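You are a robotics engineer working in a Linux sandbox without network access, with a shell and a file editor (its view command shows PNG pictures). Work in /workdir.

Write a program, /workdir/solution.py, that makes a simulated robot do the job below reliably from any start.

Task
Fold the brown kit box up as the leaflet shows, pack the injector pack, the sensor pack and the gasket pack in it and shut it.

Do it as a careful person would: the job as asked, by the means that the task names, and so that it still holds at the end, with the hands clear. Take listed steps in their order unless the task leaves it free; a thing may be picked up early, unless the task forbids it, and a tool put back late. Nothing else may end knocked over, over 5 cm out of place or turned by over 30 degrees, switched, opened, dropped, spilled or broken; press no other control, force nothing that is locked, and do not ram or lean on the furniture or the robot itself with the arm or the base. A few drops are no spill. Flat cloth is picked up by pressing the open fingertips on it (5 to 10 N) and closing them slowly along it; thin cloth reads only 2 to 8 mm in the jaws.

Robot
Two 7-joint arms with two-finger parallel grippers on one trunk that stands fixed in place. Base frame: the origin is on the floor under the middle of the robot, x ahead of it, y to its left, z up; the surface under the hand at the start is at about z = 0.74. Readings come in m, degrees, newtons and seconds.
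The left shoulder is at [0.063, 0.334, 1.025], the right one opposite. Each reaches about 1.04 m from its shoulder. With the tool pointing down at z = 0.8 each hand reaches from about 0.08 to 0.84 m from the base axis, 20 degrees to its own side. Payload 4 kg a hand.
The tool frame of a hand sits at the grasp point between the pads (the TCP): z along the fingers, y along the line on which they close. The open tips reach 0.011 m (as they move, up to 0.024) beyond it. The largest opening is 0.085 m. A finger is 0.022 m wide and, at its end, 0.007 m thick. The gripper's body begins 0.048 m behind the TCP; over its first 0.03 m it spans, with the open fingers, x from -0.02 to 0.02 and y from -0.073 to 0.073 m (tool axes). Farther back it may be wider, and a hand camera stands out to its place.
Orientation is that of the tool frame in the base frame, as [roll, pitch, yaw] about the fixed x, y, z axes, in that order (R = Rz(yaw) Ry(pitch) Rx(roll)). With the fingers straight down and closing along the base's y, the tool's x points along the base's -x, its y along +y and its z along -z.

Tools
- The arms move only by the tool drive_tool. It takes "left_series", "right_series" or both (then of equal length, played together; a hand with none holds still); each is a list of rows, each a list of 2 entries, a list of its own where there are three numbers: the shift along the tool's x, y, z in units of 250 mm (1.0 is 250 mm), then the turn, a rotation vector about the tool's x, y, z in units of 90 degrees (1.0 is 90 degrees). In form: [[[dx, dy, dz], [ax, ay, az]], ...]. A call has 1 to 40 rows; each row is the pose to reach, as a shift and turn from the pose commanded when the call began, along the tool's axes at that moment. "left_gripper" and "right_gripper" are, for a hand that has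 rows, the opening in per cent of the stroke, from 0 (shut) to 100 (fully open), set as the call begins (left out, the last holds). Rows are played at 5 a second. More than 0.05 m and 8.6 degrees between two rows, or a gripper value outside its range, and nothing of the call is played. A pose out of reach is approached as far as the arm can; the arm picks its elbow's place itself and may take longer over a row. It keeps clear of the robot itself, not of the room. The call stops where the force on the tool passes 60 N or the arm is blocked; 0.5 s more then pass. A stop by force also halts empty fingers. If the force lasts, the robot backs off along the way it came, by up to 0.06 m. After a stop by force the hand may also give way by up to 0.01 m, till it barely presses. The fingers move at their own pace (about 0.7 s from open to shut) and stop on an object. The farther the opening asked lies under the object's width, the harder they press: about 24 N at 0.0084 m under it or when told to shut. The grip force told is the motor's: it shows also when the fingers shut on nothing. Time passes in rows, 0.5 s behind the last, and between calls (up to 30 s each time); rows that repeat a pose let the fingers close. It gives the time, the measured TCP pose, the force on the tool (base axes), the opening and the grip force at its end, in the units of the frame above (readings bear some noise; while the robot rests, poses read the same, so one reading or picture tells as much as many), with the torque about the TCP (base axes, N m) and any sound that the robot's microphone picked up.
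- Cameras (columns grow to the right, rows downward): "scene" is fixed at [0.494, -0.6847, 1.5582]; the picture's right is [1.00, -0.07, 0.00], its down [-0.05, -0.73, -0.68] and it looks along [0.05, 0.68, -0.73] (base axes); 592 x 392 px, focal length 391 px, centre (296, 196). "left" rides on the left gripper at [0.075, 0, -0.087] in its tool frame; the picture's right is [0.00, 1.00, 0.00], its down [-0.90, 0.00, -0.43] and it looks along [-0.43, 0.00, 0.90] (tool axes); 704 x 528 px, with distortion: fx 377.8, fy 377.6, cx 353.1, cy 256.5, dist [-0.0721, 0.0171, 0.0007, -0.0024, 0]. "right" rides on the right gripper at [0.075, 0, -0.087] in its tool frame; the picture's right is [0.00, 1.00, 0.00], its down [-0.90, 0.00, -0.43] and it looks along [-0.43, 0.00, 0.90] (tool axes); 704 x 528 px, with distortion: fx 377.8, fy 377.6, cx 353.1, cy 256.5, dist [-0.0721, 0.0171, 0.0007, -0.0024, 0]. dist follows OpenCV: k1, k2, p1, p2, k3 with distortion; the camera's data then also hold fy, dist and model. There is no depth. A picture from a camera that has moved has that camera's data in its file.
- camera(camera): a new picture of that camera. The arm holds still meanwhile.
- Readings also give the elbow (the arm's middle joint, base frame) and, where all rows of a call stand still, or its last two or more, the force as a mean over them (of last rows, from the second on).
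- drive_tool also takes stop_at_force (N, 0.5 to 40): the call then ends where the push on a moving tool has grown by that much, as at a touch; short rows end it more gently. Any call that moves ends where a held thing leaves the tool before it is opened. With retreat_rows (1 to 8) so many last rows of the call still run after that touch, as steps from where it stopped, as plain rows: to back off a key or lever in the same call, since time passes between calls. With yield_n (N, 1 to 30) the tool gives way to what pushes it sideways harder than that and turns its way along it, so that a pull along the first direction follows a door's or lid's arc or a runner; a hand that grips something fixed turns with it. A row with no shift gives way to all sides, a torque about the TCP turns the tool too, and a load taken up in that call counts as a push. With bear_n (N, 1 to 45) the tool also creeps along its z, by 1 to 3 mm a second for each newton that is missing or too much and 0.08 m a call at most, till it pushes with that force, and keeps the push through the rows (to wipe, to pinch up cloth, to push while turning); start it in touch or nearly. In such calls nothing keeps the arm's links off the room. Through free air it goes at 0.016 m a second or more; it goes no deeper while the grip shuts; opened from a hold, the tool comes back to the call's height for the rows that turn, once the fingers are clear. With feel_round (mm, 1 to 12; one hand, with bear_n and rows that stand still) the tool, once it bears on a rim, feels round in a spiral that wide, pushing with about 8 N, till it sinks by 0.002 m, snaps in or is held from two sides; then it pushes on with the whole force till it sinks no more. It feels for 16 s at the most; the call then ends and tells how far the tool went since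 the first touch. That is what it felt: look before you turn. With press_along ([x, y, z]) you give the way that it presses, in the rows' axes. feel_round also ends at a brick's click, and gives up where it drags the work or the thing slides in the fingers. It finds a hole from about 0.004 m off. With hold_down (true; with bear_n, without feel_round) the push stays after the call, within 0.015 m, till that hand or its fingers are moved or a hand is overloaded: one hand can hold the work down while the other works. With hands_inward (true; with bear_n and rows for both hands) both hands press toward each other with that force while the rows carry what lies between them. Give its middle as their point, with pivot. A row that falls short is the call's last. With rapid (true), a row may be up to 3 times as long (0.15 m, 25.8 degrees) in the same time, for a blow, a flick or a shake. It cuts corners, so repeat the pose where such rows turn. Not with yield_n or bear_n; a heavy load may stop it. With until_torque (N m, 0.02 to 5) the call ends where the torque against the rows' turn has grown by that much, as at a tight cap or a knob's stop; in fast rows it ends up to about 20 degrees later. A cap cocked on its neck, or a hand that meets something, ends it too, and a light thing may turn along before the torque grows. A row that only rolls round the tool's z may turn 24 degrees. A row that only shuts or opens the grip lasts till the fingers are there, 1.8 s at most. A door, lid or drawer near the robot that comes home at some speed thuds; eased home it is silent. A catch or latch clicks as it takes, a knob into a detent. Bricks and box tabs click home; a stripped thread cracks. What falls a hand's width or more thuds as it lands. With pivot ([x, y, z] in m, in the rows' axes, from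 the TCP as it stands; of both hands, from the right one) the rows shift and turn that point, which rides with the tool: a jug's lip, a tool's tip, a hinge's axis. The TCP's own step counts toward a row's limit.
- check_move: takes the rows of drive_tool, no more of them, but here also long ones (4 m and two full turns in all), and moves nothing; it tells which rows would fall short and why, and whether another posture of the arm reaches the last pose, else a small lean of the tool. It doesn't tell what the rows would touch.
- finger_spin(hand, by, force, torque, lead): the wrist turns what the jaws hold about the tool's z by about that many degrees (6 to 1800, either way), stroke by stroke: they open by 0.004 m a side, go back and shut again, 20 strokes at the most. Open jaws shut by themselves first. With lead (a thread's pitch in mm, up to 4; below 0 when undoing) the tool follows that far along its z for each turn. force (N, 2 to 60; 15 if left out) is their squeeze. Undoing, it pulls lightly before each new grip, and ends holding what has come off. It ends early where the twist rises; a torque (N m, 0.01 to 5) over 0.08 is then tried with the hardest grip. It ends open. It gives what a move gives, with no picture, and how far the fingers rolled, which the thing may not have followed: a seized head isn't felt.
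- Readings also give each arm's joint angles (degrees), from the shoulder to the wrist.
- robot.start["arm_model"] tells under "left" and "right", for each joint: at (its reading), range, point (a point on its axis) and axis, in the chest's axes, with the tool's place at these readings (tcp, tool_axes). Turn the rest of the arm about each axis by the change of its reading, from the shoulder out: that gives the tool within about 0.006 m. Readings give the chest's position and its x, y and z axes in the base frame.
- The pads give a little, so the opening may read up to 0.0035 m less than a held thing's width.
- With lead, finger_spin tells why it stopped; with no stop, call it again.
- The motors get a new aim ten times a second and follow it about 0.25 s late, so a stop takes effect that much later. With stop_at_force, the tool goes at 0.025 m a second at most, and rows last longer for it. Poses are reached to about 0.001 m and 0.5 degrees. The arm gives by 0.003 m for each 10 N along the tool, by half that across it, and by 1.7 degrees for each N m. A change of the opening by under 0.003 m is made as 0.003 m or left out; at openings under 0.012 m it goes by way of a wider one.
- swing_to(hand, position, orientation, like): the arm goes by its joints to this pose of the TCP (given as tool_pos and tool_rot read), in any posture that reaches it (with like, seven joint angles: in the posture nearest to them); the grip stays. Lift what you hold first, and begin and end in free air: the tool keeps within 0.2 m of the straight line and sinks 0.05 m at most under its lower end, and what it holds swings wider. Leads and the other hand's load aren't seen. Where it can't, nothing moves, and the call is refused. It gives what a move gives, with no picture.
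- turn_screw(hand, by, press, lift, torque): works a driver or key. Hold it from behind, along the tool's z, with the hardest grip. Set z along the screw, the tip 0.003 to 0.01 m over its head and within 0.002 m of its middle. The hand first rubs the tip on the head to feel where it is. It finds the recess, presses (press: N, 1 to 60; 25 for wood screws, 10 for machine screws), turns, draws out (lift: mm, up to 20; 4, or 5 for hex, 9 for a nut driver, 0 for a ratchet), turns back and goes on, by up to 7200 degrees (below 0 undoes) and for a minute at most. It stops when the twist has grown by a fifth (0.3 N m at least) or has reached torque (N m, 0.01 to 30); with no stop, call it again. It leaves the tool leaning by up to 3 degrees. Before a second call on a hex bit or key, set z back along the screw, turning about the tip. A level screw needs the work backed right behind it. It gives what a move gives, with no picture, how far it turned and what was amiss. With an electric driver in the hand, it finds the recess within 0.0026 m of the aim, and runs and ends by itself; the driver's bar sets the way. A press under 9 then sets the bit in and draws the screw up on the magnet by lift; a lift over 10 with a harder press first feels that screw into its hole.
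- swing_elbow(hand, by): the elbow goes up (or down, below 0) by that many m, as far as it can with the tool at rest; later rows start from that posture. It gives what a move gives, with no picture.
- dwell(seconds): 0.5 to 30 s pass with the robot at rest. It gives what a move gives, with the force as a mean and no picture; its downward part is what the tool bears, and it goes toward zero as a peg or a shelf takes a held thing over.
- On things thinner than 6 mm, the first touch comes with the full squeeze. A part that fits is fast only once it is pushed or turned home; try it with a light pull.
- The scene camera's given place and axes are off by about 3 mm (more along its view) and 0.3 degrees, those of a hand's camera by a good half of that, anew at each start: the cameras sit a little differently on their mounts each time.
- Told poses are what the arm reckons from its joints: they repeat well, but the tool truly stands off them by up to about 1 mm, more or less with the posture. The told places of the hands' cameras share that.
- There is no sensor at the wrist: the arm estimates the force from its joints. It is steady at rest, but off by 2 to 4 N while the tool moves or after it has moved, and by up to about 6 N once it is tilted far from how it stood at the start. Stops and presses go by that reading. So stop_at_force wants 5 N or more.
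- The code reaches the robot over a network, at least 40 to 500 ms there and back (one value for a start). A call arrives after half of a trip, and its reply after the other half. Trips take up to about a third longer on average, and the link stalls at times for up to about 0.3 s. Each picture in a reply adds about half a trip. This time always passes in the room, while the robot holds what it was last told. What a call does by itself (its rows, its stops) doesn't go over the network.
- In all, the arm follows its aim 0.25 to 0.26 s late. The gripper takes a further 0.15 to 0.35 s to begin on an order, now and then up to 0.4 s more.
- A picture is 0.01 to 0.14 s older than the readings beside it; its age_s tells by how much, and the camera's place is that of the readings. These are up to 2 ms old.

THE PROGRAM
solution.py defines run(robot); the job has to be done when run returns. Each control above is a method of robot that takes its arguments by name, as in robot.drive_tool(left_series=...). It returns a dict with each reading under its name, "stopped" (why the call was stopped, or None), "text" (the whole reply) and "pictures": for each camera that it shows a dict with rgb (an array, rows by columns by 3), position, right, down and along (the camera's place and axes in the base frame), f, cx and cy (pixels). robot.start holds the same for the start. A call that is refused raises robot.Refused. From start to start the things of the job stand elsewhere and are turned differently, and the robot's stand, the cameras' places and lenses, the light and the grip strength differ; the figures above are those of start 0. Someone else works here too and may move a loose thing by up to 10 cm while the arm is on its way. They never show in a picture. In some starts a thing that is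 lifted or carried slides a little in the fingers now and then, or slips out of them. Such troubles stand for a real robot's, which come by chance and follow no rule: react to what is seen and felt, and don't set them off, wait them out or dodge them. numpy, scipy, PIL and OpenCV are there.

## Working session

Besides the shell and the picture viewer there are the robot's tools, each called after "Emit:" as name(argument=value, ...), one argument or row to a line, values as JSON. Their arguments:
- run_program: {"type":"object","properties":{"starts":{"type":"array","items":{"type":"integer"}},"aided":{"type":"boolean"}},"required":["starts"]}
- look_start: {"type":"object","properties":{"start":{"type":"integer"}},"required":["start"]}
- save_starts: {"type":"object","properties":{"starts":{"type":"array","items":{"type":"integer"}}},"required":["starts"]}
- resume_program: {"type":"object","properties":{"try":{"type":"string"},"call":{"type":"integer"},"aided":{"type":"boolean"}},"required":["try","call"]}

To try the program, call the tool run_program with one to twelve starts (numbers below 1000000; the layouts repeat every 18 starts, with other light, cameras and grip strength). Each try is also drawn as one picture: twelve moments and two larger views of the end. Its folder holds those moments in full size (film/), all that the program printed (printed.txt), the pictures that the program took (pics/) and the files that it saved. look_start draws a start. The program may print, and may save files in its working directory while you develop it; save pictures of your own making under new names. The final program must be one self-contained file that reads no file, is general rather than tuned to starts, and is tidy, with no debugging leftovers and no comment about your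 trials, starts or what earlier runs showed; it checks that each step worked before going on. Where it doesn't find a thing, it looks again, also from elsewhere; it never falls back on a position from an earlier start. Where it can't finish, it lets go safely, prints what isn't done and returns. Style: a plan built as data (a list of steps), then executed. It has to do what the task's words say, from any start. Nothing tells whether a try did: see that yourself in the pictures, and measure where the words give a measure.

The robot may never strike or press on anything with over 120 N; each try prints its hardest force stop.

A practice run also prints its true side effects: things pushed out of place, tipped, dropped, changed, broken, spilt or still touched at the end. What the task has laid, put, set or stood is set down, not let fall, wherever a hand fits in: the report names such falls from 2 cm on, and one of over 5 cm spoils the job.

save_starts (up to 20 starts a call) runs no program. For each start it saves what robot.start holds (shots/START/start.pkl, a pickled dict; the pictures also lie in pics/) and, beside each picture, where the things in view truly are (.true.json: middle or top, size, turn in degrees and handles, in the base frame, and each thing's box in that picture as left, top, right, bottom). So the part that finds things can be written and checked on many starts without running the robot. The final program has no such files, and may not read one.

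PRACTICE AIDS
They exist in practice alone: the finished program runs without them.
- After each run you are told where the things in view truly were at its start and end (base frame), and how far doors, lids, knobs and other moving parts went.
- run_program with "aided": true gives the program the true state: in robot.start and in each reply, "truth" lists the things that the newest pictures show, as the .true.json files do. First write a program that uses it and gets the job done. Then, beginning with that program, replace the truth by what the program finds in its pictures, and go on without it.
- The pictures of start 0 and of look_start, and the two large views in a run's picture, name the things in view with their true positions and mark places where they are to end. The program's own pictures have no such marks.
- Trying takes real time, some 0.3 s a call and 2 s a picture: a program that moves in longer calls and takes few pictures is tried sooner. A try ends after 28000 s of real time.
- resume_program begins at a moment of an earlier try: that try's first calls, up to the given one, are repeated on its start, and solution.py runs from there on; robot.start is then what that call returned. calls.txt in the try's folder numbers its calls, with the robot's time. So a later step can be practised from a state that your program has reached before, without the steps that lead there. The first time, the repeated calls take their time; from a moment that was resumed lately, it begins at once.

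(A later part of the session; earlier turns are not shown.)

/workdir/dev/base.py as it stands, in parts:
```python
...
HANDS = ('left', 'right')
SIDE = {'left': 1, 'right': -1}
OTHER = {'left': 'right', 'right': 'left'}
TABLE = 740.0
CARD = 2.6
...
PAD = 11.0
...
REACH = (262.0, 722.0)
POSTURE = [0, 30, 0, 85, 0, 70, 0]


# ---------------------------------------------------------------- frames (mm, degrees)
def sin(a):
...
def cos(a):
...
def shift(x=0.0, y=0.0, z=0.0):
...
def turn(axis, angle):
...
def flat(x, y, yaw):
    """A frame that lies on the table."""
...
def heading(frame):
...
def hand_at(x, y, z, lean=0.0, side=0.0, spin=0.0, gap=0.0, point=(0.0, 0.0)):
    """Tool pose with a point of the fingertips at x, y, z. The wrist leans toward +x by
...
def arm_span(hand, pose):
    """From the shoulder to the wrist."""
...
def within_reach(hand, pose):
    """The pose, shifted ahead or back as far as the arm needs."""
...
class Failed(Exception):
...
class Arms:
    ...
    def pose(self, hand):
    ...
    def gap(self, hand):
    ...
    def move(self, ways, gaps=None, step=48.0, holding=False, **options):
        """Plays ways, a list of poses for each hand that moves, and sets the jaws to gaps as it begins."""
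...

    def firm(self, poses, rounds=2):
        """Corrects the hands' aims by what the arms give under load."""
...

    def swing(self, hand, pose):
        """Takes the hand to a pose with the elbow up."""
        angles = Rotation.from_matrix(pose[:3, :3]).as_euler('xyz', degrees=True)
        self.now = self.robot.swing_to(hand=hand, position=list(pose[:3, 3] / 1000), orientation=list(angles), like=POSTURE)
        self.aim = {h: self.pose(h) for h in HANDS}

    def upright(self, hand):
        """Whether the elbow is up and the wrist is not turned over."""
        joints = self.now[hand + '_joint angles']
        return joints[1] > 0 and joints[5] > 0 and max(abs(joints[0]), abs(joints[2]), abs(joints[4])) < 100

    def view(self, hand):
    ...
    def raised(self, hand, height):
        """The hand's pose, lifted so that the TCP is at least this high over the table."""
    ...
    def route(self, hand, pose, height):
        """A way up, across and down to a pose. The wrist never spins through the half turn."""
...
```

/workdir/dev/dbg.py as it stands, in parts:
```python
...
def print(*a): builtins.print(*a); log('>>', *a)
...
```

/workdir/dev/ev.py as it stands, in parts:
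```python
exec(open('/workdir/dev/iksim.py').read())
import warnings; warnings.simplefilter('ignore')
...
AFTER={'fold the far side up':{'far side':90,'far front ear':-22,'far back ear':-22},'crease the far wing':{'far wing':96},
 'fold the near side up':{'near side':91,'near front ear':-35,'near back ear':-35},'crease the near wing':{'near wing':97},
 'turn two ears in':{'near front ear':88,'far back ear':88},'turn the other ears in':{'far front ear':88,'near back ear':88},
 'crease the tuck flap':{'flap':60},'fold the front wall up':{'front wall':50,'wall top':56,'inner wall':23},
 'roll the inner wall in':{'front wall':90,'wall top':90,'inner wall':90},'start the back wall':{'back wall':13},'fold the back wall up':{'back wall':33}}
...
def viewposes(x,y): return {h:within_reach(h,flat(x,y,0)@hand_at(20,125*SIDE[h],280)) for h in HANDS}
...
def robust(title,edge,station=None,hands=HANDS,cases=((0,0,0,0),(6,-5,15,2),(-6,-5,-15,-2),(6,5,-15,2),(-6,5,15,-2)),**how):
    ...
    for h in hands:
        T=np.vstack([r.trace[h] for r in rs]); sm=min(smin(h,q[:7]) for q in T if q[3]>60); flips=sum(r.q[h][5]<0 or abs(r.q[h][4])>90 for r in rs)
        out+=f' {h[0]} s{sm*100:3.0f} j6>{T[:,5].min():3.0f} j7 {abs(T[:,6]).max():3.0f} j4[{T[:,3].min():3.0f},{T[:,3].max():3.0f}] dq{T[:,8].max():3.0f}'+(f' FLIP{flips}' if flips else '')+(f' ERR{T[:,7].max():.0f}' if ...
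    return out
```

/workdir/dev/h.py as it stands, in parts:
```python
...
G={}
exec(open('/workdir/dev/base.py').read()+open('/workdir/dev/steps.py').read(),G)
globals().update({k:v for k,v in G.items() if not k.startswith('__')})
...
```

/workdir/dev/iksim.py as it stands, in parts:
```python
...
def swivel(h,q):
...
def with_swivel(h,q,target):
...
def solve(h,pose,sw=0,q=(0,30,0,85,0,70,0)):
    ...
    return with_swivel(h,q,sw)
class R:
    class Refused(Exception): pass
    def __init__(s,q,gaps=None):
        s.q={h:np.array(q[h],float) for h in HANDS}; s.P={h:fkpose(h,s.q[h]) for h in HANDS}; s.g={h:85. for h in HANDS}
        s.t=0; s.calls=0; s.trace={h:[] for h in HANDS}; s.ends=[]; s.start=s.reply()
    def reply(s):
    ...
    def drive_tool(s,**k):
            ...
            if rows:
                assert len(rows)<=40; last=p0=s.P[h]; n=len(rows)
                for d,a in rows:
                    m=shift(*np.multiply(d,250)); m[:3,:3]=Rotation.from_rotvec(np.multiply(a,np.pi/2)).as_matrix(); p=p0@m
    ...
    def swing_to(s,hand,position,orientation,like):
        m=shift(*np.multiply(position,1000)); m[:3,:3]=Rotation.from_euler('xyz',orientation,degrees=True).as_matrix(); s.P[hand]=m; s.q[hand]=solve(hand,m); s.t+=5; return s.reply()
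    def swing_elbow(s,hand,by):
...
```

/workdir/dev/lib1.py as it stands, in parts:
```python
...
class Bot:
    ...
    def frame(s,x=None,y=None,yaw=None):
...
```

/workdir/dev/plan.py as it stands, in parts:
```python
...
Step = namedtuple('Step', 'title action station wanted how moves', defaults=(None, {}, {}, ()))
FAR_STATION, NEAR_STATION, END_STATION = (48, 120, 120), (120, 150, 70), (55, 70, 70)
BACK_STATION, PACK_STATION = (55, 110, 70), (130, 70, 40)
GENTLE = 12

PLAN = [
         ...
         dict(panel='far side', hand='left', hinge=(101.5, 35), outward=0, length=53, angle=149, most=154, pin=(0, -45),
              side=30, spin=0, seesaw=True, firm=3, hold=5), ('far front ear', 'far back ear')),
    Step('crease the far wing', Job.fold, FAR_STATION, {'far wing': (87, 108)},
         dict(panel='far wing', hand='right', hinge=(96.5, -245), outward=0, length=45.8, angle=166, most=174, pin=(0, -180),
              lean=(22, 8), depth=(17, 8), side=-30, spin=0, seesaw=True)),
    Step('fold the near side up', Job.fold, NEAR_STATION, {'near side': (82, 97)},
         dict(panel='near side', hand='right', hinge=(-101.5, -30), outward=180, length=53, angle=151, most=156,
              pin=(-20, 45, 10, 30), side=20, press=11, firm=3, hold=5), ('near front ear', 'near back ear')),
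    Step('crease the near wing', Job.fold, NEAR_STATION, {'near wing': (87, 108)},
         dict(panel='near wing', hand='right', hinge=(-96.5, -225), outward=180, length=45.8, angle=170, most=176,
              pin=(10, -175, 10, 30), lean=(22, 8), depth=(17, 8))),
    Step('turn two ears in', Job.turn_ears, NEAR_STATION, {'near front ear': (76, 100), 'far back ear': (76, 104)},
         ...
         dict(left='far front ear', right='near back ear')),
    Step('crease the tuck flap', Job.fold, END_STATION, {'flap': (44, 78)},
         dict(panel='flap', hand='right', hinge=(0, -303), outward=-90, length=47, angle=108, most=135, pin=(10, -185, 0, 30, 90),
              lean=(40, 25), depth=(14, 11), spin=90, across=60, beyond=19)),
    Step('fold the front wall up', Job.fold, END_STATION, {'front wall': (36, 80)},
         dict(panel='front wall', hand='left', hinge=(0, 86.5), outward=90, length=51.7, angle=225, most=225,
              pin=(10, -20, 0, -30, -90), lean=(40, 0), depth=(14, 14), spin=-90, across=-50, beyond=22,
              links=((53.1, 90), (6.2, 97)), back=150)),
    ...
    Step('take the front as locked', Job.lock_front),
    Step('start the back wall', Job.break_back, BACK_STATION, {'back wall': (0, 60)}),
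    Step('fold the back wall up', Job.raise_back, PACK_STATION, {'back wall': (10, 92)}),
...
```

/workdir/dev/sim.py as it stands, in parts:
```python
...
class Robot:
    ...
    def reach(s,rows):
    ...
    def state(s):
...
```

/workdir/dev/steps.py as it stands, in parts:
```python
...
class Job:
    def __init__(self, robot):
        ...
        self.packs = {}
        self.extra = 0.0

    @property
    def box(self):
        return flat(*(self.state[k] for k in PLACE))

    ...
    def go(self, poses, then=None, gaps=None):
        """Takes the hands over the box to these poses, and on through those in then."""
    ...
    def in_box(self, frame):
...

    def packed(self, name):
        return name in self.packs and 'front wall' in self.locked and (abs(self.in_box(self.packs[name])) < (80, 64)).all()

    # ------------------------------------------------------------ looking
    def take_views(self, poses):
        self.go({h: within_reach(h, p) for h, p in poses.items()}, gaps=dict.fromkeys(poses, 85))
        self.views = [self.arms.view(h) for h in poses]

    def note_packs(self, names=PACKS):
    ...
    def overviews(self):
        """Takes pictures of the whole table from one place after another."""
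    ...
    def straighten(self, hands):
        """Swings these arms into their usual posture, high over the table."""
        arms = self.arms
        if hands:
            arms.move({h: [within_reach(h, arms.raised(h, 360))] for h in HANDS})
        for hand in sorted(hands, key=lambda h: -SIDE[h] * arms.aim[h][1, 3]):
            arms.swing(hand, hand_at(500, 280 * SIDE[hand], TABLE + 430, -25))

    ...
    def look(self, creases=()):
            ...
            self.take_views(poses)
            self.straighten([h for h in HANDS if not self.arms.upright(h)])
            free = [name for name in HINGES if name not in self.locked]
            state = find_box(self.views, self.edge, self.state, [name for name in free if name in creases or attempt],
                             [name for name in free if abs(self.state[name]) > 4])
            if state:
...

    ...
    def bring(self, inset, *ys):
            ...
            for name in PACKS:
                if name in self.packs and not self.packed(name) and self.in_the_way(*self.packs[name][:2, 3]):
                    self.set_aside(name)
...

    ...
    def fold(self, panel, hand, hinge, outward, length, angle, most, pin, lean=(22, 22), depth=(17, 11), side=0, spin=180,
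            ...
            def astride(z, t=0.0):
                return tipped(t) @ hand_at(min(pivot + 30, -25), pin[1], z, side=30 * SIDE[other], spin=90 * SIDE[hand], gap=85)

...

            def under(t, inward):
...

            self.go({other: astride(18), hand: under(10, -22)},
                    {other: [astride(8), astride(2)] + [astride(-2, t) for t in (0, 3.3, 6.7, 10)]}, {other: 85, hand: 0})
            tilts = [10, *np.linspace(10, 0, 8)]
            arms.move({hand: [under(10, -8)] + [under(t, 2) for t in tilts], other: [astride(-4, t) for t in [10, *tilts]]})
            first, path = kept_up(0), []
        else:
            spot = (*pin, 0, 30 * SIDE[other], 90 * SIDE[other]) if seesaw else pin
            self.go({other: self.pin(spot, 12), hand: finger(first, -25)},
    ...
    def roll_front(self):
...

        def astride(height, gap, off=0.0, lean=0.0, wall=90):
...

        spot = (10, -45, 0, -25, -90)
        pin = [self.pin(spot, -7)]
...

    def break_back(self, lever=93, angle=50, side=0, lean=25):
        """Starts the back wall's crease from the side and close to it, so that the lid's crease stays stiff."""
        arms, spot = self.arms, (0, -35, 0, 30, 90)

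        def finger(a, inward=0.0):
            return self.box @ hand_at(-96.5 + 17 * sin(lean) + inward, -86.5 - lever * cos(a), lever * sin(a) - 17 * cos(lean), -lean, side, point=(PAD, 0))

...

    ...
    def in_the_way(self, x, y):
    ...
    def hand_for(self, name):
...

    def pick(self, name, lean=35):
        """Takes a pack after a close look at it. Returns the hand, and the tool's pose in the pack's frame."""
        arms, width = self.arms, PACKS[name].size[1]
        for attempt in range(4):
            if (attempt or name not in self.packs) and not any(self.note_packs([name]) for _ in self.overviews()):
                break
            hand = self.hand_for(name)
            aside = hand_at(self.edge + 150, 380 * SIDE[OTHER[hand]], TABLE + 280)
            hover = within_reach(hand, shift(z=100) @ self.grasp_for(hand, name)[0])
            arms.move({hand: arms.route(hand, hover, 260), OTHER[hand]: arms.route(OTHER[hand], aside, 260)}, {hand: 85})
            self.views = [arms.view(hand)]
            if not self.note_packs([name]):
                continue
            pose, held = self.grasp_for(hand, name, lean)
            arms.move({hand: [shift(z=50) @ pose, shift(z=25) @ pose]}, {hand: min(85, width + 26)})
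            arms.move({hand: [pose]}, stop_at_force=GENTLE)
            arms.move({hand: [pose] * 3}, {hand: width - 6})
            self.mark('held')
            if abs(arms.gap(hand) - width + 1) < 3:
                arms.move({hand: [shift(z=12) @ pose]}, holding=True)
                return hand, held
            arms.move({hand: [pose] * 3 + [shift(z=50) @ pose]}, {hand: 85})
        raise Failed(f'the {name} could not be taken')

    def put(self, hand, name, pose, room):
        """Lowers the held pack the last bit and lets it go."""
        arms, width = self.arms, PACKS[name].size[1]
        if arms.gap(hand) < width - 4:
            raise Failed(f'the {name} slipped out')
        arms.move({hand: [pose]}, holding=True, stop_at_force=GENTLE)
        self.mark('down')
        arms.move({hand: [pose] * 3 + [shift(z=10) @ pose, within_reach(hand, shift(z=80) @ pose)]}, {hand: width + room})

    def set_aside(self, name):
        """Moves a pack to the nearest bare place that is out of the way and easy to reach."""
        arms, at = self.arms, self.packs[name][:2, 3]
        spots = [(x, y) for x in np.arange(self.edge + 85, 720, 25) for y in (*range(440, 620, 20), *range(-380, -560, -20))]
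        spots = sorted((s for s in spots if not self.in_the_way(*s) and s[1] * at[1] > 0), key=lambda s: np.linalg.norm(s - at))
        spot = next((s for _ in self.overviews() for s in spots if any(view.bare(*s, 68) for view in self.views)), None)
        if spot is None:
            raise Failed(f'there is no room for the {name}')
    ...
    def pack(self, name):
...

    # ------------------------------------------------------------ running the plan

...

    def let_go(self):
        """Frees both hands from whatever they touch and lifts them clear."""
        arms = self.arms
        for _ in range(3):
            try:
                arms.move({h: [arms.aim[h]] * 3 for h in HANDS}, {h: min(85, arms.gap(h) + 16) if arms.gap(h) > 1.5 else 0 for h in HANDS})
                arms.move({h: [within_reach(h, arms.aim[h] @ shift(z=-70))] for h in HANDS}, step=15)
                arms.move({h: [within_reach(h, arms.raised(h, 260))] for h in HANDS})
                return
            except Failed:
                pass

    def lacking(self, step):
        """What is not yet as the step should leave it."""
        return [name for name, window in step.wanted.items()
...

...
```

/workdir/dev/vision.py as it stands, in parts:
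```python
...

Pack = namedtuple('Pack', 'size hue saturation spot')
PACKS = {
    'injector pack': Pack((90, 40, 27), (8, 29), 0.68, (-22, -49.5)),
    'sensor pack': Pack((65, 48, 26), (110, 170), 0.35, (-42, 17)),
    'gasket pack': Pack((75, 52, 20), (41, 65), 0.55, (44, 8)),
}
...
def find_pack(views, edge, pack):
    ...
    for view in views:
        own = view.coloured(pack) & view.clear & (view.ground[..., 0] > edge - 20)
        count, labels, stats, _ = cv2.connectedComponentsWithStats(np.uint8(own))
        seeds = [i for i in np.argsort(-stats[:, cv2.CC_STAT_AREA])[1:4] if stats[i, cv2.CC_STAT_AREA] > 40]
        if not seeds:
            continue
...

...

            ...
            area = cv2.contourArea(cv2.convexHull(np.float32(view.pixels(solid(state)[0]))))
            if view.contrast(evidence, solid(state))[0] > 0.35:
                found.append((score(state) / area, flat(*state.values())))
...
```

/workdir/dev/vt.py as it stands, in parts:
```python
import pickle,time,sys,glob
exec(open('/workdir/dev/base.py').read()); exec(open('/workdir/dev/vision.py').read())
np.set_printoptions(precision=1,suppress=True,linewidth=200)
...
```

View /tmp/a.png

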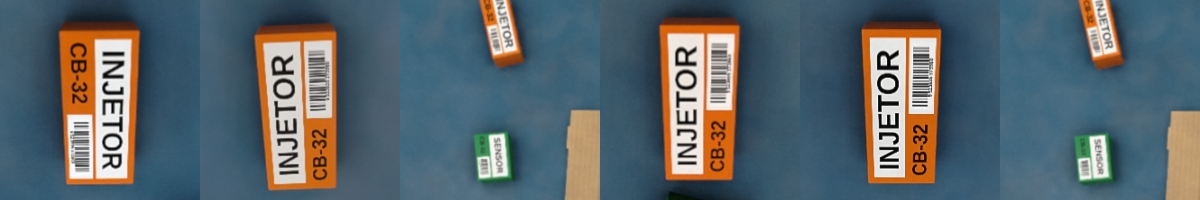

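```bash
cd /workdir; cat > /tmp/d.py <<'E'
exec(open('/workdir/dev/vt.py').read())
np.set_printoptions(precision=2)
for run in ['036_start4','036_start5','036_start12','036_start15','034_start7','034_start2']:
  S=load(run); VS=[(s,View(s)) for s in S[::2]]
  for name,P in PACKS.items():
    A=[];B=[]
    for s,v in VS:
        T={t['name']:t for t in s['truth']}; own=v.coloured(P)&v.clear&(v.ground[...,0]>(s['edge'] or 300)-20); m=np.zeros(own.shape,np.uint8)
        if name in T:
            t=T[name]; c=np.array(t['centre'])*1000
            q=v.pixels(prism(flat(c[0],c[1],t['yaw']),[(x*P.size[0]/2,y*P.size[1]/2) for x in(-1,1) for y in(-1,1)],0,29)); cv2.fillConvexPoly(m,cv2.convexHull(np.int32(q)),1)
        m=cv2.dilate(m,np.ones((15,15),np.uint8)); ch=v.hsv[...,1]*v.hsv[...,2]
        n,lab,st,_=cv2.connectedComponentsWithStats(np.uint8(own)); best=0
        for i in range(1,n):
            if st[i,4]>40:
                k=lab==i; c75=np.percentile(ch[k],75)
                if m[k].mean()>.5: best=max(best,c75)
                else: B.append(c75)
        if best: A.append(best)
    print(run,name,'true',len(A),np.percentile(A,[0,10,50]) if A else '','false',len(B),np.percentile(B,[50,90,100]) if B else '')
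E
python3 /tmp/d.py
```

```text
036_start4 injector pack true 22 [0.42 0.45 0.66] false 128 [0.19 0.22 0.24]
036_start4 sensor pack true 17 [0.22 0.22 0.29] false 0 
036_start4 gasket pack true 11 [0.39 0.41 0.45] false 13 [0.25 0.43 0.47]
036_start5 injector pack true 8 [0.59 0.59 0.63] false 8 [0.11 0.14 0.15]
036_start5 sensor pack true 11 [0.23 0.23 0.27] false 0 
036_start5 gasket pack true 11 [0.4  0.43 0.55] false 2 [0.3  0.46 0.5 ]
036_start12 injector pack true 2 [0.4  0.43 0.55] false 0 
036_start12 sensor pack true 11 [0.26 0.26 0.3 ] false 0 
036_start12 gasket pack true 0  false 0 
036_start15 injector pack true 31 [0.54 0.58 0.67] false 28 [0.15 0.17 0.19]
036_start15 sensor pack true 32 [0.13 0.27 0.3 ] false 0 
036_start15 gasket pack true 5 [0.33 0.42 0.58] false 3 [0.25 0.35 0.38]
034_start7 injector pack true 25 [0.39 0.45 0.52] false 49 [0.12 0.17 0.2 ]
034_start7 sensor pack true 25 [0.17 0.21 0.28] false 0 
034_start7 gasket pack true 9 [0.61 0.64 0.67] false 4 [0.15 0.23 0.23]
034_start2 injector pack true 6 [0.55 0.61 0.68] false 0 
034_start2 sensor pack true 7 [0.27 0.28 0.3 ] false 0 
034_start2 gasket pack true 16 [0.6  0.63 0.65] false 9 [0.44 0.48 0.48]
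```

```bash
cd /workdir; grep -l "836.5" runs/*/log.txt; cat > /tmp/d.py <<'E'
exec(open('/workdir/dev/vt.py').read())
P=PACKS['gasket pack']; ims=[]
for run in ['036_start4','034_start2','036_start15']:
  S=load(run); k=0
  for s in S:
    v=View(s); T={t['name']:t for t in s['truth']}; own=v.coloured(P)&v.clear&(v.ground[...,0]>(s['edge'] or 300)-20); m=np.zeros(own.shape,np.uint8)
    if 'gasket pack' in T:
        t=T['gasket pack']; c=np.array(t['centre'])*1000
        q=v.pixels(prism(flat(c[0],c[1],t['yaw']),[(x*P.size[0]/2,y*P.size[1]/2) for x in(-1,1) for y in(-1,1)],0,29)); cv2.fillConvexPoly(m,cv2.convexHull(np.int32(q)),1)
    m=cv2.dilate(m,np.ones((15,15),np.uint8)); f=own&(m==0)&(v.hsv[...,1]*v.hsv[...,2]>.3)
    if f.sum()>60:
        print(run,s['call'],f.sum(),np.median(v.ground[f],0))
        if k<1: im=und(s)[:,:,::-1].copy(); im[f]=(255,0,255); ims.append(im[:400]); k+=1
cv2.imwrite('/tmp/a.png',np.hstack(ims[:2]))
E
python3 /tmp/d.py
```

```text
runs/036_start4/log.txt
036_start4 6 918 [ 832.5 -763.5]
036_start4 21 908 [ 832.6 -765.1]
036_start4 79 938 [ 832.9 -763.6]
036_start4 84 871 [ 832.4 -763.3]
036_start4 106 893 [ 832.2 -764.9]
036_start4 111 912 [ 832.4 -762. ]
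036_start4 124 958 [ 832.7 -765. ]
036_start4 129 967 [ 832.2 -765.8]
036_start4 251 885 [ 833.2 -761.7]
036_start4 256 884 [ 832.5 -763.6]
036_start4 283 904 [ 833.3 -764.4]
036_start4 288 937 [ 833.7 -764. ]
036_start4 307 890 [ 833.4 -762.9]
034_start2 6 1021 [ 848.7 -757.2]
034_start2 12 2214 [ 889.2 -818.7]
034_start2 21 973 [ 849. -757.]
034_start2 180 1049 [ 847.7 -758.1]
034_start2 186 2221 [ 888.8 -817.6]
034_start2 198 981 [ 849.8 -756.7]
034_start2 204 2223 [ 888.4 -819.8]
034_start2 216 1034 [ 848.9 -757.8]
034_start2 222 2238 [ 889.3 -818.3]
034_start2 234 1005 [ 848.9 -757.1]
034_start2 240 2192 [ 888.1 -820. ]
036_start15 6 643 [ 890.2 -763. ]
036_start15 21 609 [ 889.1 -765.2]
036_start15 36 545 [ 888.6 -762.5]
```

View /tmp/a.png

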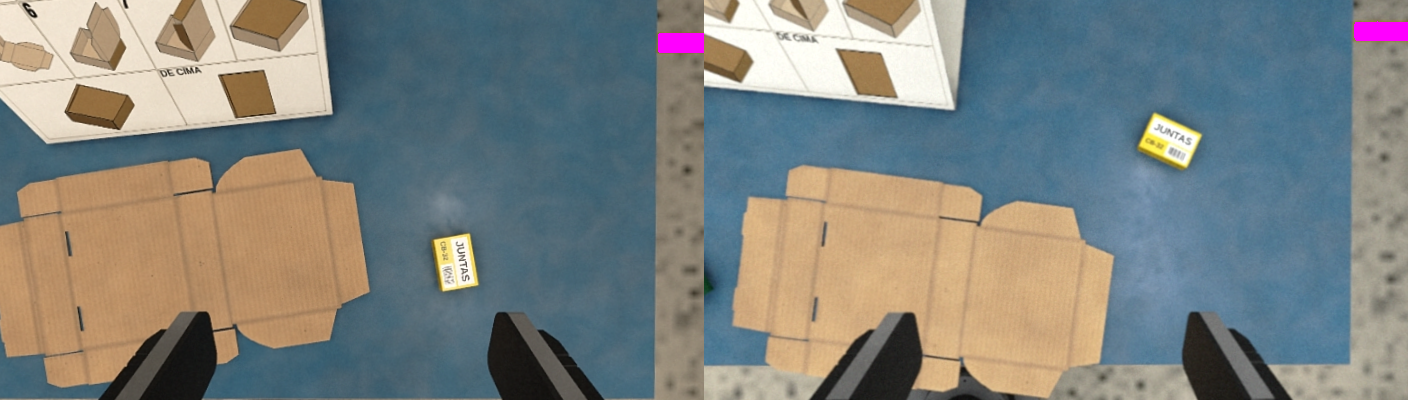

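```bash
cd /workdir; cp -r dev /tmp/dev_036; python3 - <<'E'
def sub(f,pairs):
    s=open(f).read()
    for a,b in pairs:
        assert s.count(a)==1,(f,s.count(a),a)
        s=s.replace(a,b)
    open(f,'w').write(s)
sub('dev/vision.py',[
("'size hue saturation spot'","'size hue saturation chroma spot'"),
("(8, 29), 0.68, ","(8, 29), 0.68, 0.3, "),("(110, 170), 0.35, ","(110, 170), 0.35, 0.1, "),("(41, 65), 0.55, ","(41, 65), 0.55, 0.26, "),
("""        own = view.coloured(pack) & view.clear & (view.ground[..., 0] > edge - 20)
        count, labels, stats, _ = cv2.connectedComponentsWithStats(np.uint8(own))
        seeds = [i for i in np.argsort(-stats[:, cv2.CC_STAT_AREA])[1:4] if stats[i, cv2.CC_STAT_AREA] > 40]
""","""        own = view.coloured(pack) & view.clear & (view.ground[..., 0] > edge - 20) & (abs(view.ground[..., 1]) < 710)
        vivid = view.hsv[..., 1] * view.hsv[..., 2] > pack.chroma   # shaded card is orange too, but dull
        _, labels = cv2.connectedComponents(np.uint8(own))
        sizes = np.bincount(labels[own & vivid], minlength=1)
        seeds = [i for i in np.argsort(-sizes)[:3] if sizes[i] > max(25, (labels == i).sum() / 5)]
"""),
("if view.contrast(evidence, solid(state))[0] > 0.35:","if state['x'] > edge and view.contrast(evidence, solid(state))[0] > 0.35:"),
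])
sub('dev/base.py',[
("POSTURE = [0, 30, 0, 85, 0, 70, 0]\n","POSTURE = [0, 30, 0, 85, 0, 70, 0]\nGENTLE = 12\n"),
("""    def firm(self,""","""    def tried(self, ways, gaps=None, **options):
        \"\"\"A move that may end early. Tells whether it went all the way.\"\"\"
        try:
            self.move(ways, gaps, **options)
        except Failed:
            return False
        return True

    def firm(self,"""),
("""        self.now = self.robot.swing_to(hand=hand, position=list(pose[:3, 3] / 1000), orientation=list(angles), like=POSTURE)
        self.aim = {h: self.pose(h) for h in HANDS}
""","""        try:
            self.now = self.robot.swing_to(hand=hand, position=list(pose[:3, 3] / 1000), orientation=list(angles), like=POSTURE)
        except self.robot.Refused as refusal:
            raise Failed(str(refusal))
        self.aim = {h: self.pose(h) for h in HANDS}
"""),
("""        \"\"\"Whether the elbow is up and the wrist is not turned over.\"\"\"
        joints = self.now[hand + '_joint angles']
        return joints[1] > 0 and joints[5] > 0 and max(abs(joints[0]), abs(joints[2]), abs(joints[4])) < 100
""","""        \"\"\"Whether the elbow is over the arm and the wrist is not turned over.\"\"\"
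        joints = np.array(self.now[hand + '_joint angles'])
        return joints[5] > -20 and abs(joints[[0, 2, 4]]).max() < 110 and abs(joints[6]) < 170

    def settle(self, hand):
        \"\"\"The elbow wanders from move to move. This brings it back to the top.\"\"\"
        joints = self.now[hand + '_joint angles']
        if joints[1] < 0 or abs(joints[2] * sin(joints[1])) > 8:
            self.swing(hand, self.aim[hand])
"""),
])
sub('dev/plan.py',[("GENTLE = 12\n",""),
("""FAR_STATION, NEAR_STATION, END_STATION = (48, 120, 120), (120, 150, 70), (55, 70, 70)
BACK_STATION, PACK_STATION = (55, 110, 70), (130, 70, 40)""","""FAR_STATION, NEAR_STATION, FLAP_STATION = (48, 120, 120), (120, 120, 90), (55, 40, 80)
FRONT_STATION, PACK_STATION = (55, 100, 80), (130, 70, 40)"""),
("pin=(-20, 45, 10, 30), side=20, press=11","pin=(-20, 45, 10, 30), press=11"),
("""hand='right', hinge=(-96.5, -225), outward=180, length=45.8, angle=170, most=176,
              pin=(10, -175, 10, 30),""","""hand='left', hinge=(-96.5, -220), outward=180, length=45.8, angle=170, most=176,
              pin=(10, -270, 10, -30),"""),
("Job.fold, END_STATION, {'flap'","Job.fold, FLAP_STATION, {'flap'"),("Job.fold, END_STATION, {'front","Job.fold, FRONT_STATION, {'front"),
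("BACK_STATION, {","FRONT_STATION, {"),
("pin=(10, -185, 0, 30, 90)","pin=(10, -185, 0, 20, 90)"),("pin=(10, -20, 0, -30, -90)","pin=(10, -20, 0, -18, -90)"),
])
sub('dev/steps.py',[
("def break_back(self, lever=93, angle=50, side=0, lean=25):","def break_back(self, lever=93, angle=50):"),
("""-96.5 + 17 * sin(lean) + inward, -86.5 - lever * cos(a), lever * sin(a) - 17 * cos(lean), -lean, side, point=(PAD, 0))""","""-96.5 + 17 * sin(25) + inward, -86.5 - lever * cos(a), lever * sin(a) - 17 * cos(25), -25, 15, point=(PAD, 0))"""),
("(0, -35, 0, 30, 90)","(0, -35, 0, 15, 90)"),("(10, -45, 0, -25, -90)","(10, -45, 0, -18, -90)"),
("side=30 * SIDE[other], spin=90 * SIDE[hand], gap=85","side=15 * SIDE[other], spin=90 * SIDE[hand], gap=85"),
("(*pin, 0, 30 * SIDE[other], 90 * SIDE[other])","(*pin, 0, 15 * SIDE[other], 90 * SIDE[other])"),
("""        if hands:
            arms.move({h: [within_reach(h, arms.raised(h, 360))] for h in HANDS})
""","""        for hand in HANDS if hands else ():
            arms.tried({hand: [within_reach(hand, arms.raised(hand, 360))]})
"""),
("""        self.go({h: within_reach(h, p) for h, p in poses.items()}, gaps=dict.fromkeys(poses, 85))
        self.views = [self.arms.view(h) for h in poses]
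""","""        self.straighten([h for h in HANDS if not self.arms.upright(h)])
        self.go({h: within_reach(h, p) for h, p in poses.items()}, gaps=dict.fromkeys(poses, 85))
        self.views = [self.arms.view(h) for h in poses]
"""),
("""            self.straighten([h for h in HANDS if not self.arms.upright(h)])
            free =""","""            for hand in HANDS if self.state['lid'] < 80 else ():
                self.arms.settle(hand)
            free ="""),
])
E
python3 - <<'E'
s=open('/workdir/dev/iksim.py').read()
s=s.replace("s.q[hand]=solve(hand,m); s.t+=5;","s.q[hand]=nearest(hand,m); s.t+=3;")
s=s.replace("class R:","""def nearest(h,m):
    q=solve(h,m,-24); best=None
    for sw in range(-24,25,4):
        q=with_swivel(h,q,sw); d=np.linalg.norm(q-POSTURE)
        if best is None or d<best[0]: best=(d,q)
    return best[1]
class R:""")
open('/workdir/dev/iksim.py','w').write(s)
E
cat > /tmp/c.py <<'E'
__name__='x'
exec(open('/workdir/dev/ev.py').read())
for e,y in((300,120),(450,120),(300,40),(450,40)):
    V=viewposes(e+55,y); print([ (nearest(h,V[h]),round(swivel(h,nearest(h,V[h])))) for h in HANDS])
cases=((3,0,0,0),(12,-5,15,2),(-8,-5,-15,-2),(12,5,-15,2),(-8,5,15,-2))
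for t in [*AFTER,'shut the lid']:
    print(t)
    for e in (295,350,455): print('  ',e,robust(t,e,cases=cases))
E
time python3 /tmp/c.py
```

```text
[(array([ 23.,   3.,   9., 104.,  -0.,  73., -14.]), 0), (array([ 41.,  20.,  -7.,  82.,   3.,  78., -48.]), 4)]
[(array([ 11.,  23.,   2.,  78.,  -1.,  79., -10.]), 0), (array([ 36.,  37.,   2.,  54.,  -1.,  89., -34.]), 0)]
[(array([ 11.,   8., -18.,  99.,   3.,  74., -30.]), 4), (array([ 29.,  14., -11.,  92.,   3.,  75., -40.]), 4)]
[(array([ 16.,  26.,  -6.,  73.,   3.,  81., -22.]), 4), (array([ 25.,  31.,  -5.,  66.,   2.,  84., -29.]), 4)]
fold the far side up
   295  l s  4 j6> 47 j7  44 j4[ 77,107] dq 31| r s 14 j6> -1 j7  57 j4[ 81,122] dq 11|
   350  l s 28 j6> 53 j7  29 j4[ 61, 98] dq 10| r s 17 j6>  4 j7  52 j4[ 73,116] dq  8|
   455  l s 27 j6> 70 j7  38 j4[  2, 79] dq133 ERR5| r s 24 j6> 14 j7  53 j4[ 51,101] dq  8|
crease the far wing
   295  l s  3 j6> -0 j7 143 j4[102,125] dq 24| r s 23 j6> 26 j7  57 j4[ 76,121] dq 12|
   350  l s  8 j6>  3 j7  74 j4[ 95,118] dq 11| r s 27 j6> 34 j7  52 j4[ 60,110] dq  9|
   455  l s 22 j6> 14 j7  63 j4[ 76,102] dq  6| r s 27 j6> 49 j7  42 j4[  2, 88] dq149|
fold the near side up
   295  l s 28 j6> 23 j7  53 j4[ 92,120] dq 11| r s 19 j6> 20 j7 133 j4[ 70,116] dq 13|
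   350  l s 30 j6> 31 j7  39 j4[ 82,110] dq  9| r s 18 j6> 18 j7 124 j4[ 61,116] dq 13|
   455  l s 28 j6> 45 j7  22 j4[ 57, 88] dq  7| r s 20 j6> 15 j7  99 j4[ 34,112] dq 18|
crease the near wing
   295  l s 23 j6> 18 j7 141 j4[ 91,119] dq 14| r s 26 j6> 31 j7  50 j4[ 70,117] dq 14|
   350  l s 23 j6> 18 j7 127 j4[ 82,113] dq 12| r s 28 j6> 39 j7  44 j4[ 61,106] dq 11|
   455  l s 26 j6> 21 j7 100 j4[ 57, 99] dq  9| r s 27 j6> 56 j7  34 j4[ 34, 83] dq 15|
turn two ears in
   295  l s 16 j6> 17 j7 165 j4[ 91,142] dq  9| r s 29 j6> 48 j7 104 j4[ 69, 87] dq  8|
   350  l s 23 j6> 22 j7 150 j4[ 82,132] dq  8| r s 26 j6> 53 j7 100 j4[ 58, 78] dq  8|Traceback (most recent call last):
  File "/tmp/c.py", line 8, in <module>
    for e in (295,350,455): print('  ',e,robust(t,e,cases=cases))
                                         ~~~~~~^^^^^^^^^^^^^^^^^
  File "<string>", line 39, in robust
ValueError: min() iterable argument is empty

real	0m12.345s
user	0m12.389s
sys	0m0.049s
```

```bash
cd /workdir; python3 - <<'E'
s=open('dev/ev.py').read()
s=s.replace("for q in T if q[3]>60)","for q in T if q[3]>60 or q is T[0] or 0) if (T[:,3]>60).any() else 0")
s=s.replace("out+=f' {h[0]} s{sm","D=[np.linalg.norm(arm_span(h,p)) for r in rs for p in r.poses[h]]\n        out+=f' {h[0]} d[{min(D):.0f},{max(D):.0f}] s{sm").replace(" j4[{T[:,3].min():3.0f},{T[:,3].max():3.0f}]","")
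open('dev/ev.py','w').write(s)
s=open('dev/iksim.py').read()
s=s.replace("s.ends=[];","s.ends=[]; s.poses={h:[] for h in HANDS};").replace("; last=p\n","; last=p; s.poses[h].append(p)\n")
open('dev/iksim.py','w').write(s)
s=open('dev/steps.py').read()
s=s.replace("side=15 * SIDE[other], spin=90 * SIDE[hand], gap=85","side=AS[0] * SIDE[other], spin=AS[1] * SIDE[hand], gap=85")
open('dev/steps.py','w').write(s)
E
cat > /tmp/c.py <<'E'
__name__='x'
exec(open('/workdir/dev/ev.py').read())
cases=((3,0,0,0),(12,-5,15,2),(-8,-5,-15,-2),(12,5,-15,2),(-8,5,15,-2))
for AS in ((0,90),(0,-90),(8,90),(8,-90)):
    print(AS)
    for t,h in (('fold the far side up','right'),('crease the far wing','left')): print('  ',*[robust(t,e,cases=cases,hands=[h]) for e in (300,352,455)])
AS=(0,-90)
for t in [*AFTER,'shut the lid']:
    print(t)
    for e in (300,455): print('  ',e,robust(t,e,cases=cases))
E
time python3 /tmp/c.py
```

```text
(0, 90)
    r d[445,566] s 25 j6> 25 j7  57 dq  7|  r d[470,596] s 27 j6> 27 j7  51 dq  7|  r d[532,663] s 27 j6> 35 j7  42 dq  7|
    l d[425,506] s  9 j6> 26 j7  68 dq  8|  l d[456,536] s 27 j6> 24 j7  48 dq  6|  l d[521,603] s 29 j6> 33 j7  46 dq  5|
(0, -90)
    r d[445,566] s 28 j6> 24 j7 158 dq  9|  r d[470,596] s 30 j6> 27 j7 149 dq  9|  r d[532,663] s 27 j6> 35 j7 136 dq  8|
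    l d[425,506] s  9 j6> 25 j7 175 dq 15|  l d[456,536] s 27 j6> 27 j7 170 dq 14|  l d[521,603] s 30 j6> 34 j7 143 dq 12|
(8, 90)
    r d[405,566] s 17 j6> 11 j7  57 dq  7|  r d[433,596] s 21 j6> 15 j7  51 dq  7|  r d[499,663] s 27 j6> 23 j7  45 dq  7|
    l d[392,470] s  8 j6> 14 j7  84 dq  7|  l d[421,501] s 19 j6> 13 j7  59 dq  7|  l d[491,577] s 25 j6> 22 j7  53 dq  6|
(8, -90)
    r d[405,566] s 18 j6> 12 j7 147 dq  8|  r d[433,596] s 21 j6> 15 j7 139 dq  8|  r d[499,663] s 26 j6> 25 j7 126 dq  8|
    l d[392,470] s  9 j6> 11 j7 175 dq 16|  l d[421,501] s 18 j6> 14 j7 159 dq 13|  l d[491,577] s 25 j6> 23 j7 133 dq 11|
fold the far side up
   300  l d[448,585] s  9 j6> 47 j7  43 dq 24| r d[445,566] s 28 j6> 24 j7 158 dq  9|
   455  l d[564,736] s 27 j6> 70 j7  38 dq133 ERR5| r d[532,663] s 27 j6> 35 j7 136 dq  8|
crease the far wing
   300  l d[425,506] s  9 j6> 25 j7 175 dq 15| r d[377,582] s 24 j6> 27 j7  57 dq 11|
   455  l d[521,603] s 30 j6> 34 j7 143 dq 12| r d[532,732] s 27 j6> 49 j7  42 dq149|
fold the near side up
   300  l d[374,512] s 28 j6> 24 j7  52 dq 11| r d[402,608] s 19 j6> 20 j7 132 dq 13|
   455  l d[530,642] s 28 j6> 45 j7  22 dq  7| r d[425,702] s 20 j6> 15 j7  99 dq 18|
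crease the near wing
   300  l d[389,521] s 23 j6> 17 j7 140 dq 14| r d[396,608] s 26 j6> 32 j7  50 dq 13|
   455  l d[488,642] s 26 j6> 21 j7 100 dq  9| r d[552,702] s 27 j6> 56 j7  34 dq 15|
turn two ears in
   300  l d[262,512] s 17 j6> 17 j7 163 dq  9| r d[542,615] s 28 j6> 49 j7 104 dq  8|
   455  l d[413,642] s 28 j6> 34 j7 138 dq  9| r d[655,719] s  0 j6> 66 j7  95 dq  9|
turn the other ears in
   300  l d[436,512] s 31 j6> 37 j7 107 dq  9| r d[412,608] s 31 j6> 34 j7 172 dq  9|
   455  l d[591,660] s 26 j6> 56 j7  99 dq  8| r d[497,702] s 27 j6> 45 j7 152 dq 12|
crease the tuck flap
   300  l d[462,504] s 23 j6> 15 j7 145 dq 12| r d[267,525] s 19 j6> 23 j7 116 dq 25|
   455  l d[551,592] s 27 j6> 33 j7 117 dq  9| r d[387,649] s 26 j6> 31 j7  73 dq 15|
fold the front wall up
   300  l d[253,470] s 13 j6> 11 j7 119 dq 27| r d[418,558] s 17 j6> 16 j7 126 dq  7|
   455  l d[384,591] s 30 j6> 27 j7  74 dq 14| r d[527,649] s 27 j6> 36 j7 112 dq  7|
roll the inner wall in
   300  l d[284,470] s 17 j6> 12 j7 108 dq 20| r d[400,558] s 16 j6> 15 j7 123 dq  8|
   455  l d[436,591] s 29 j6> 33 j7  96 dq 11| r d[514,649] s 27 j6> 35 j7 109 dq  7|
start the back wall
   300  l d[333,470] s 19 j6>  7 j7 132 dq 11| r d[319,558] s 20 j6> 21 j7 150 dq 18|
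   455  l d[480,591] s 28 j6> 29 j7 108 dq  8| r d[356,649] s 14 j6> 15 j7 125 dq 19|
fold the back wall up
   300  l d[403,532] s 31 j6> 33 j7  50 dq  8| r d[352,588] s 20 j6> 29 j7  60 dq 17|
   455  l d[555,662] s 27 j6> 51 j7  33 dq  7| r d[505,689] s 28 j6> 48 j7  73 dq 11|
shut the lid
   300  l d[354,532] s 22 j6> 15 j7  76 dq 14| r d[352,588] s 18 j6> 24 j7  72 dq 10|
   455  l d[507,662] s 27 j6> 35 j7  84 dq 10| r d[505,689] s 27 j6> 44 j7  80 dq  6|
real	0m32.842s
user	0m32.981s
sys	0m0.048s
```

```bash
cd /workdir; cat > dev/sub.py <<'E'
def sub(f,pairs):
    s=open(f).read()
    for a,b in pairs:
        assert s.count(a)==1,(f,s.count(a),a)
        s=s.replace(a,b)
    open(f,'w').write(s)
def cut(f,start,end,new):
    s=open(f).read(); i=s.index(start); j=s.index(end,i) if end else len(s)
    open(f,'w').write(s[:i]+new+s[j:])
E
python3 - <<'E'
exec(open('dev/sub.py').read())
sub('dev/steps.py',[
("""pin[1], z, side=AS[0] * SIDE[other], spin=AS[1] * SIDE[hand], gap=85)""","""pin[1], z, side=5 * SIDE[other], spin=90 * SIDE[hand], gap=85)"""),
("""            self.go({other: astride(18), hand: under(10, -22)},
                    {other: [astride(8), astride(2)] + [astride(-2, t) for t in (0, 3.3, 6.7, 10)]}, {other: 85, hand: 0})""",
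"""            self.go({other: astride(14), hand: under(10, -19)},
                    {other: [astride(3.5), astride(-2.5)] + [astride(-6.5, t) for t in (0, 3.3, 6.7, 10)]}, {other: 85, hand: 0})"""),
("astride(-4, t)","astride(-9, t)"),
("""        self.extra = 0.0

    @property
    def box""","""        self.extra = 0.0
        self.load = None

    @property
    def box"""),
("""    def packed(self, name):
        return name in self.packs and 'front wall' in self.locked and (abs(self.in_box(self.packs[name])) < (80, 64)).all()
""","""    def inside(self, name):
        return name in self.packs and 'front wall' in self.locked and (abs(self.in_box(self.packs[name])) < (100, 85)).all()

    def packed(self, name):
        \"\"\"Whether the pack lies on its own place in the box.\"\"\"
        if not self.inside(name):
            return False
        askew = sin(heading(self.packs[name]) - self.state['yaw'])
        return (abs(self.in_box(self.packs[name]) - PACKS[name].spot) < (12, 10)).all() and abs(askew) < sin(14)
"""),
("if name in self.packs and not self.packed(name) and","if name in self.packs and not self.inside(name) and"),
])
cut('dev/steps.py',"    def pick(self","    # ------------------------------------------------------------ running",'''    def pick(self, name, lean=35):
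        """Takes a pack after a close look at it. Returns the hand, and the tool's pose in the pack's frame."""
        arms, width, seen = self.arms, PACKS[name].size[1], name in self.packs
        for _ in range(5):
            if not seen and not any(self.note_packs([name]) for _ in self.overviews()):
                break
            hand = self.hand_for(name)
            aside = hand_at(self.edge + 150, 380 * SIDE[OTHER[hand]], TABLE + 280)
            hover = within_reach(hand, shift(z=100) @ self.grasp_for(hand, name)[0])
            arms.move({hand: arms.route(hand, hover, 260), OTHER[hand]: arms.route(OTHER[hand], aside, 260)}, {hand: 85})
            self.views = [arms.view(hand)]
            seen = self.note_packs([name])
            if not seen:
                continue
            pose, held = self.grasp_for(hand, name, lean)
            opening = min(85, width + (14 if self.inside(name) else 26))
            arms.move({hand: [shift(z=65) @ pose, shift(z=50 if self.inside(name) else 25) @ pose]}, {hand: opening})
            if arms.tried({hand: [pose]}, stop_at_force=GENTLE):
                arms.move({hand: [pose] * 3}, {hand: width - 6})
                self.mark('held')
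                if abs(arms.gap(hand) - width + 1) < 3:
                    self.load = hand, width
                    return hand, held
                arms.move({hand: [pose] * 3}, {hand: opening})
            arms.move({hand: [shift(z=65) @ pose]})
            seen = False
        raise Failed(f'the {name} could not be taken')

    def bear(self, name, way, pose, room):
        """Carries the held pack along the way, lowers it to the pose and lets it go. If something is in
        its place, it is taken back."""
        arms, (hand, width) = self.arms, self.load
        start = arms.aim[hand]
        del self.packs[name]
        arms.move({hand: [shift(z=12) @ start] + way}, step=30, holding=True)
        if arms.gap(hand) < width - 4:
            raise Failed(f'the {name} slipped out')
        arms.tried({hand: [pose]}, holding=True, stop_at_force=GENTLE)
        self.mark('down')
        if arms.pose(hand)[2, 3] - pose[2, 3] > 14:
            if arms.gap(hand) > width - 4:
                arms.move({hand: way[::-1]}, step=30, holding=True)
            raise Failed(f'the {name} did not get to its place')
        pose = arms.aim[hand]
        arms.move({hand: [pose] * 3 + [shift(z=10) @ pose, within_reach(hand, shift(z=80) @ pose)]}, {hand: width + room})
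        self.load = None

    def set_aside(self, name):
        """Moves a pack to the nearest bare place that is out of the way and easy to reach."""
        spots = [(x, y) for x in np.arange(self.edge + 85, 720, 25) for y in (*range(440, 620, 20), *range(-380, -560, -20))]
        for _ in self.overviews():
            self.note_packs([name])
            bare = [s for s in spots if s[1] * SIDE[self.hand_for(name)] > 0 and not self.in_the_way(*s)
                    and any(view.bare(*s, 68) for view in self.views)]
            if bare:
                break
        else:
            raise Failed(f'there is no room for the {name}')
        hand, held = self.pick(name)
        spot = min(bare, key=lambda s: np.linalg.norm(s - self.packs[name][:2, 3]))
        if spot[1] * SIDE[hand] < 0:
            raise Failed(f'the {name} has moved')
        pose = flat(*spot, 0) @ held
        self.bear(name, [shift(z=36) @ self.arms.aim[hand], shift(z=36) @ pose], pose, 20)
        self.packs[name] = flat(*spot, 0)

    def pack(self, name):
        """Carries a pack low, round the lid, and sets it down in the box."""
        u, v = PACKS[name].spot
        if self.packed(name):
            return
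        if name in self.packs and self.grasp_for(self.hand_for(name), name)[1][2, 2] > -0.999:
            self.set_aside(name)
        hand, held = self.pick(name, 0)
        start, pose = self.arms.aim[hand], self.box @ shift(u, v, CARD) @ held
        lane = self.box @ (shift(u, 190) if hand == 'left' else shift(154, -30) @ turn('x', 20)) @ held
        corner = shift(y=start[1, 3] - lane[1, 3]) @ lane
        way = [(66, start)] if self.inside(name) else [(36, start), (38, corner), (38, lane), (72, lane)]
        self.bear(name, [shift(z=z) @ p for z, p in way + [(64, pose)]], pose, 7)

''')
cut('dev/steps.py',"    def let_go(self","    def lacking",'''    def let_go(self):
        """Sets down a pack that is still held, frees both hands from whatever they touch and lifts them clear."""
        arms = self.arms
        if self.load and arms.gap(self.load[0]) > self.load[1] - 4:
            hand = self.load[0]
            arms.tried({hand: [shift(z=TABLE + 20 - arms.aim[hand][2, 3]) @ arms.aim[hand]]}, stop_at_force=GENTLE)
        self.load = None
        arms.tried({h: [arms.aim[h]] * 3 for h in HANDS}, {h: min(85, arms.gap(h) + 16) if arms.gap(h) > 1.5 else 0 for h in HANDS})
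        for hand in HANDS:
            arms.tried({hand: [within_reach(hand, arms.aim[hand] @ shift(z=-70))]}, step=15)
        for hand in HANDS:
            arms.tried({hand: [within_reach(hand, arms.raised(hand, 260))]})

''')
sub('dev/plan.py',[("side=30, spin=0, seesaw=True, firm=3","lean=(20, 22), side=30, spin=0, seesaw=True, firm=3"),("lean=(22, 8), depth=(17, 8), side=-30","lean=(20, 8), depth=(17, 8), side=-30"),("(55, 100, 80)","(55, 115, 80)")])
E
grep -n "def bare" -A5 dev/vision.py; python3 - <<'E'
import json,glob,numpy as np
E=json.load(open('/workdir/dev/edges.json'))
for n in range(18):
    T={}
    for f in glob.glob(f'/workdir/shots/{n}/pics/*.true.json'):
        d=json.load(open(f)); T.update({t['name']:t for t in (d if isinstance(d,list) else d['things'])})
    e=E[str(n)]; print(n,e,*[f"{k[:3]}({T[k]['centre'][0]*1000-e:.0f},{T[k]['centre'][1]*1000:.0f},{(T[k]['yaw'])%360-180 if k[0]=='b' else T[k]['yaw']:.0f})" for k in ('brown kit box','injector pack','sensor pack','gasket pack')])
E
```

```text
131:    def bare(self, x, y, radius):
132-        """Whether nothing but table shows round this place."""
133-        near = np.linalg.norm(self.ground - [x, y], axis=2) < radius
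134-        return near.sum() > 500 and not near[[0, -1]].any() and not near[:, [0, -1]].any() and (self.table & self.clear)[near].mean() > 0.97
135-
136-
0 400.0 bro(199,87,-11) inj(342,354,3) sen(164,455,111) gas(133,-337,-41)
1 352.0 bro(201,173,-1) inj(291,427,21) sen(98,482,43) gas(89,-297,-51)
2 352.0 bro(130,-12,-8) inj(283,380,-179) sen(130,262,-149) gas(330,-446,-115)
3 402.0 bro(170,78,-2) inj(402,256,174) sen(104,350,143) gas(102,-470,150)
4 298.0 bro(192,54,9) inj(366,347,-114) sen(134,339,-147) gas(208,-424,-170)
5 350.0 bro(157,190,-23) inj(436,464,29) sen(133,517,86) gas(200,-204,-3)
6 302.0 bro(165,52,-13) inj(251,497,-61) sen(193,363,-49) gas(383,-358,-87)
7 450.0 bro(202,139,-25) inj(223,398,2) sen(238,514,125) gas(228,-451,-79)
8 402.0 bro(253,26,-12) inj(294,293,118) sen(101,254,41) gas(189,-417,-17)
9 400.0 bro(168,148,-8) inj(361,376,131) sen(75,437,146) gas(179,-333,-49)
10 354.0 bro(215,60,3) inj(349,377,29) sen(200,410,-2) gas(324,-412,-141)
11 352.0 bro(167,151,7) inj(204,439,79) sen(74,406,67) gas(194,-255,21)
12 398.0 bro(226,131,-4) inj(446,421,-167) sen(261,431,-175) gas(427,-277,-11)
13 352.0 bro(162,23,0) inj(290,372,-21) sen(140,326,121) gas(316,-435,-153)
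14 388.0 bro(126,23,-17) inj(273,278,102) sen(34,330,-122) gas(235,-529,-31)
15 450.0 bro(144,-7,-10) inj(228,300,11) sen(129,276,84) gas(312,-393,130)
16 400.0 bro(221,118,-19) inj(347,383,-87) sen(135,399,-93) gas(249,-419,96)
17 398.0 bro(186,78,-6) inj(360,408,119) sen(79,366,114) gas(118,-369,131)
```

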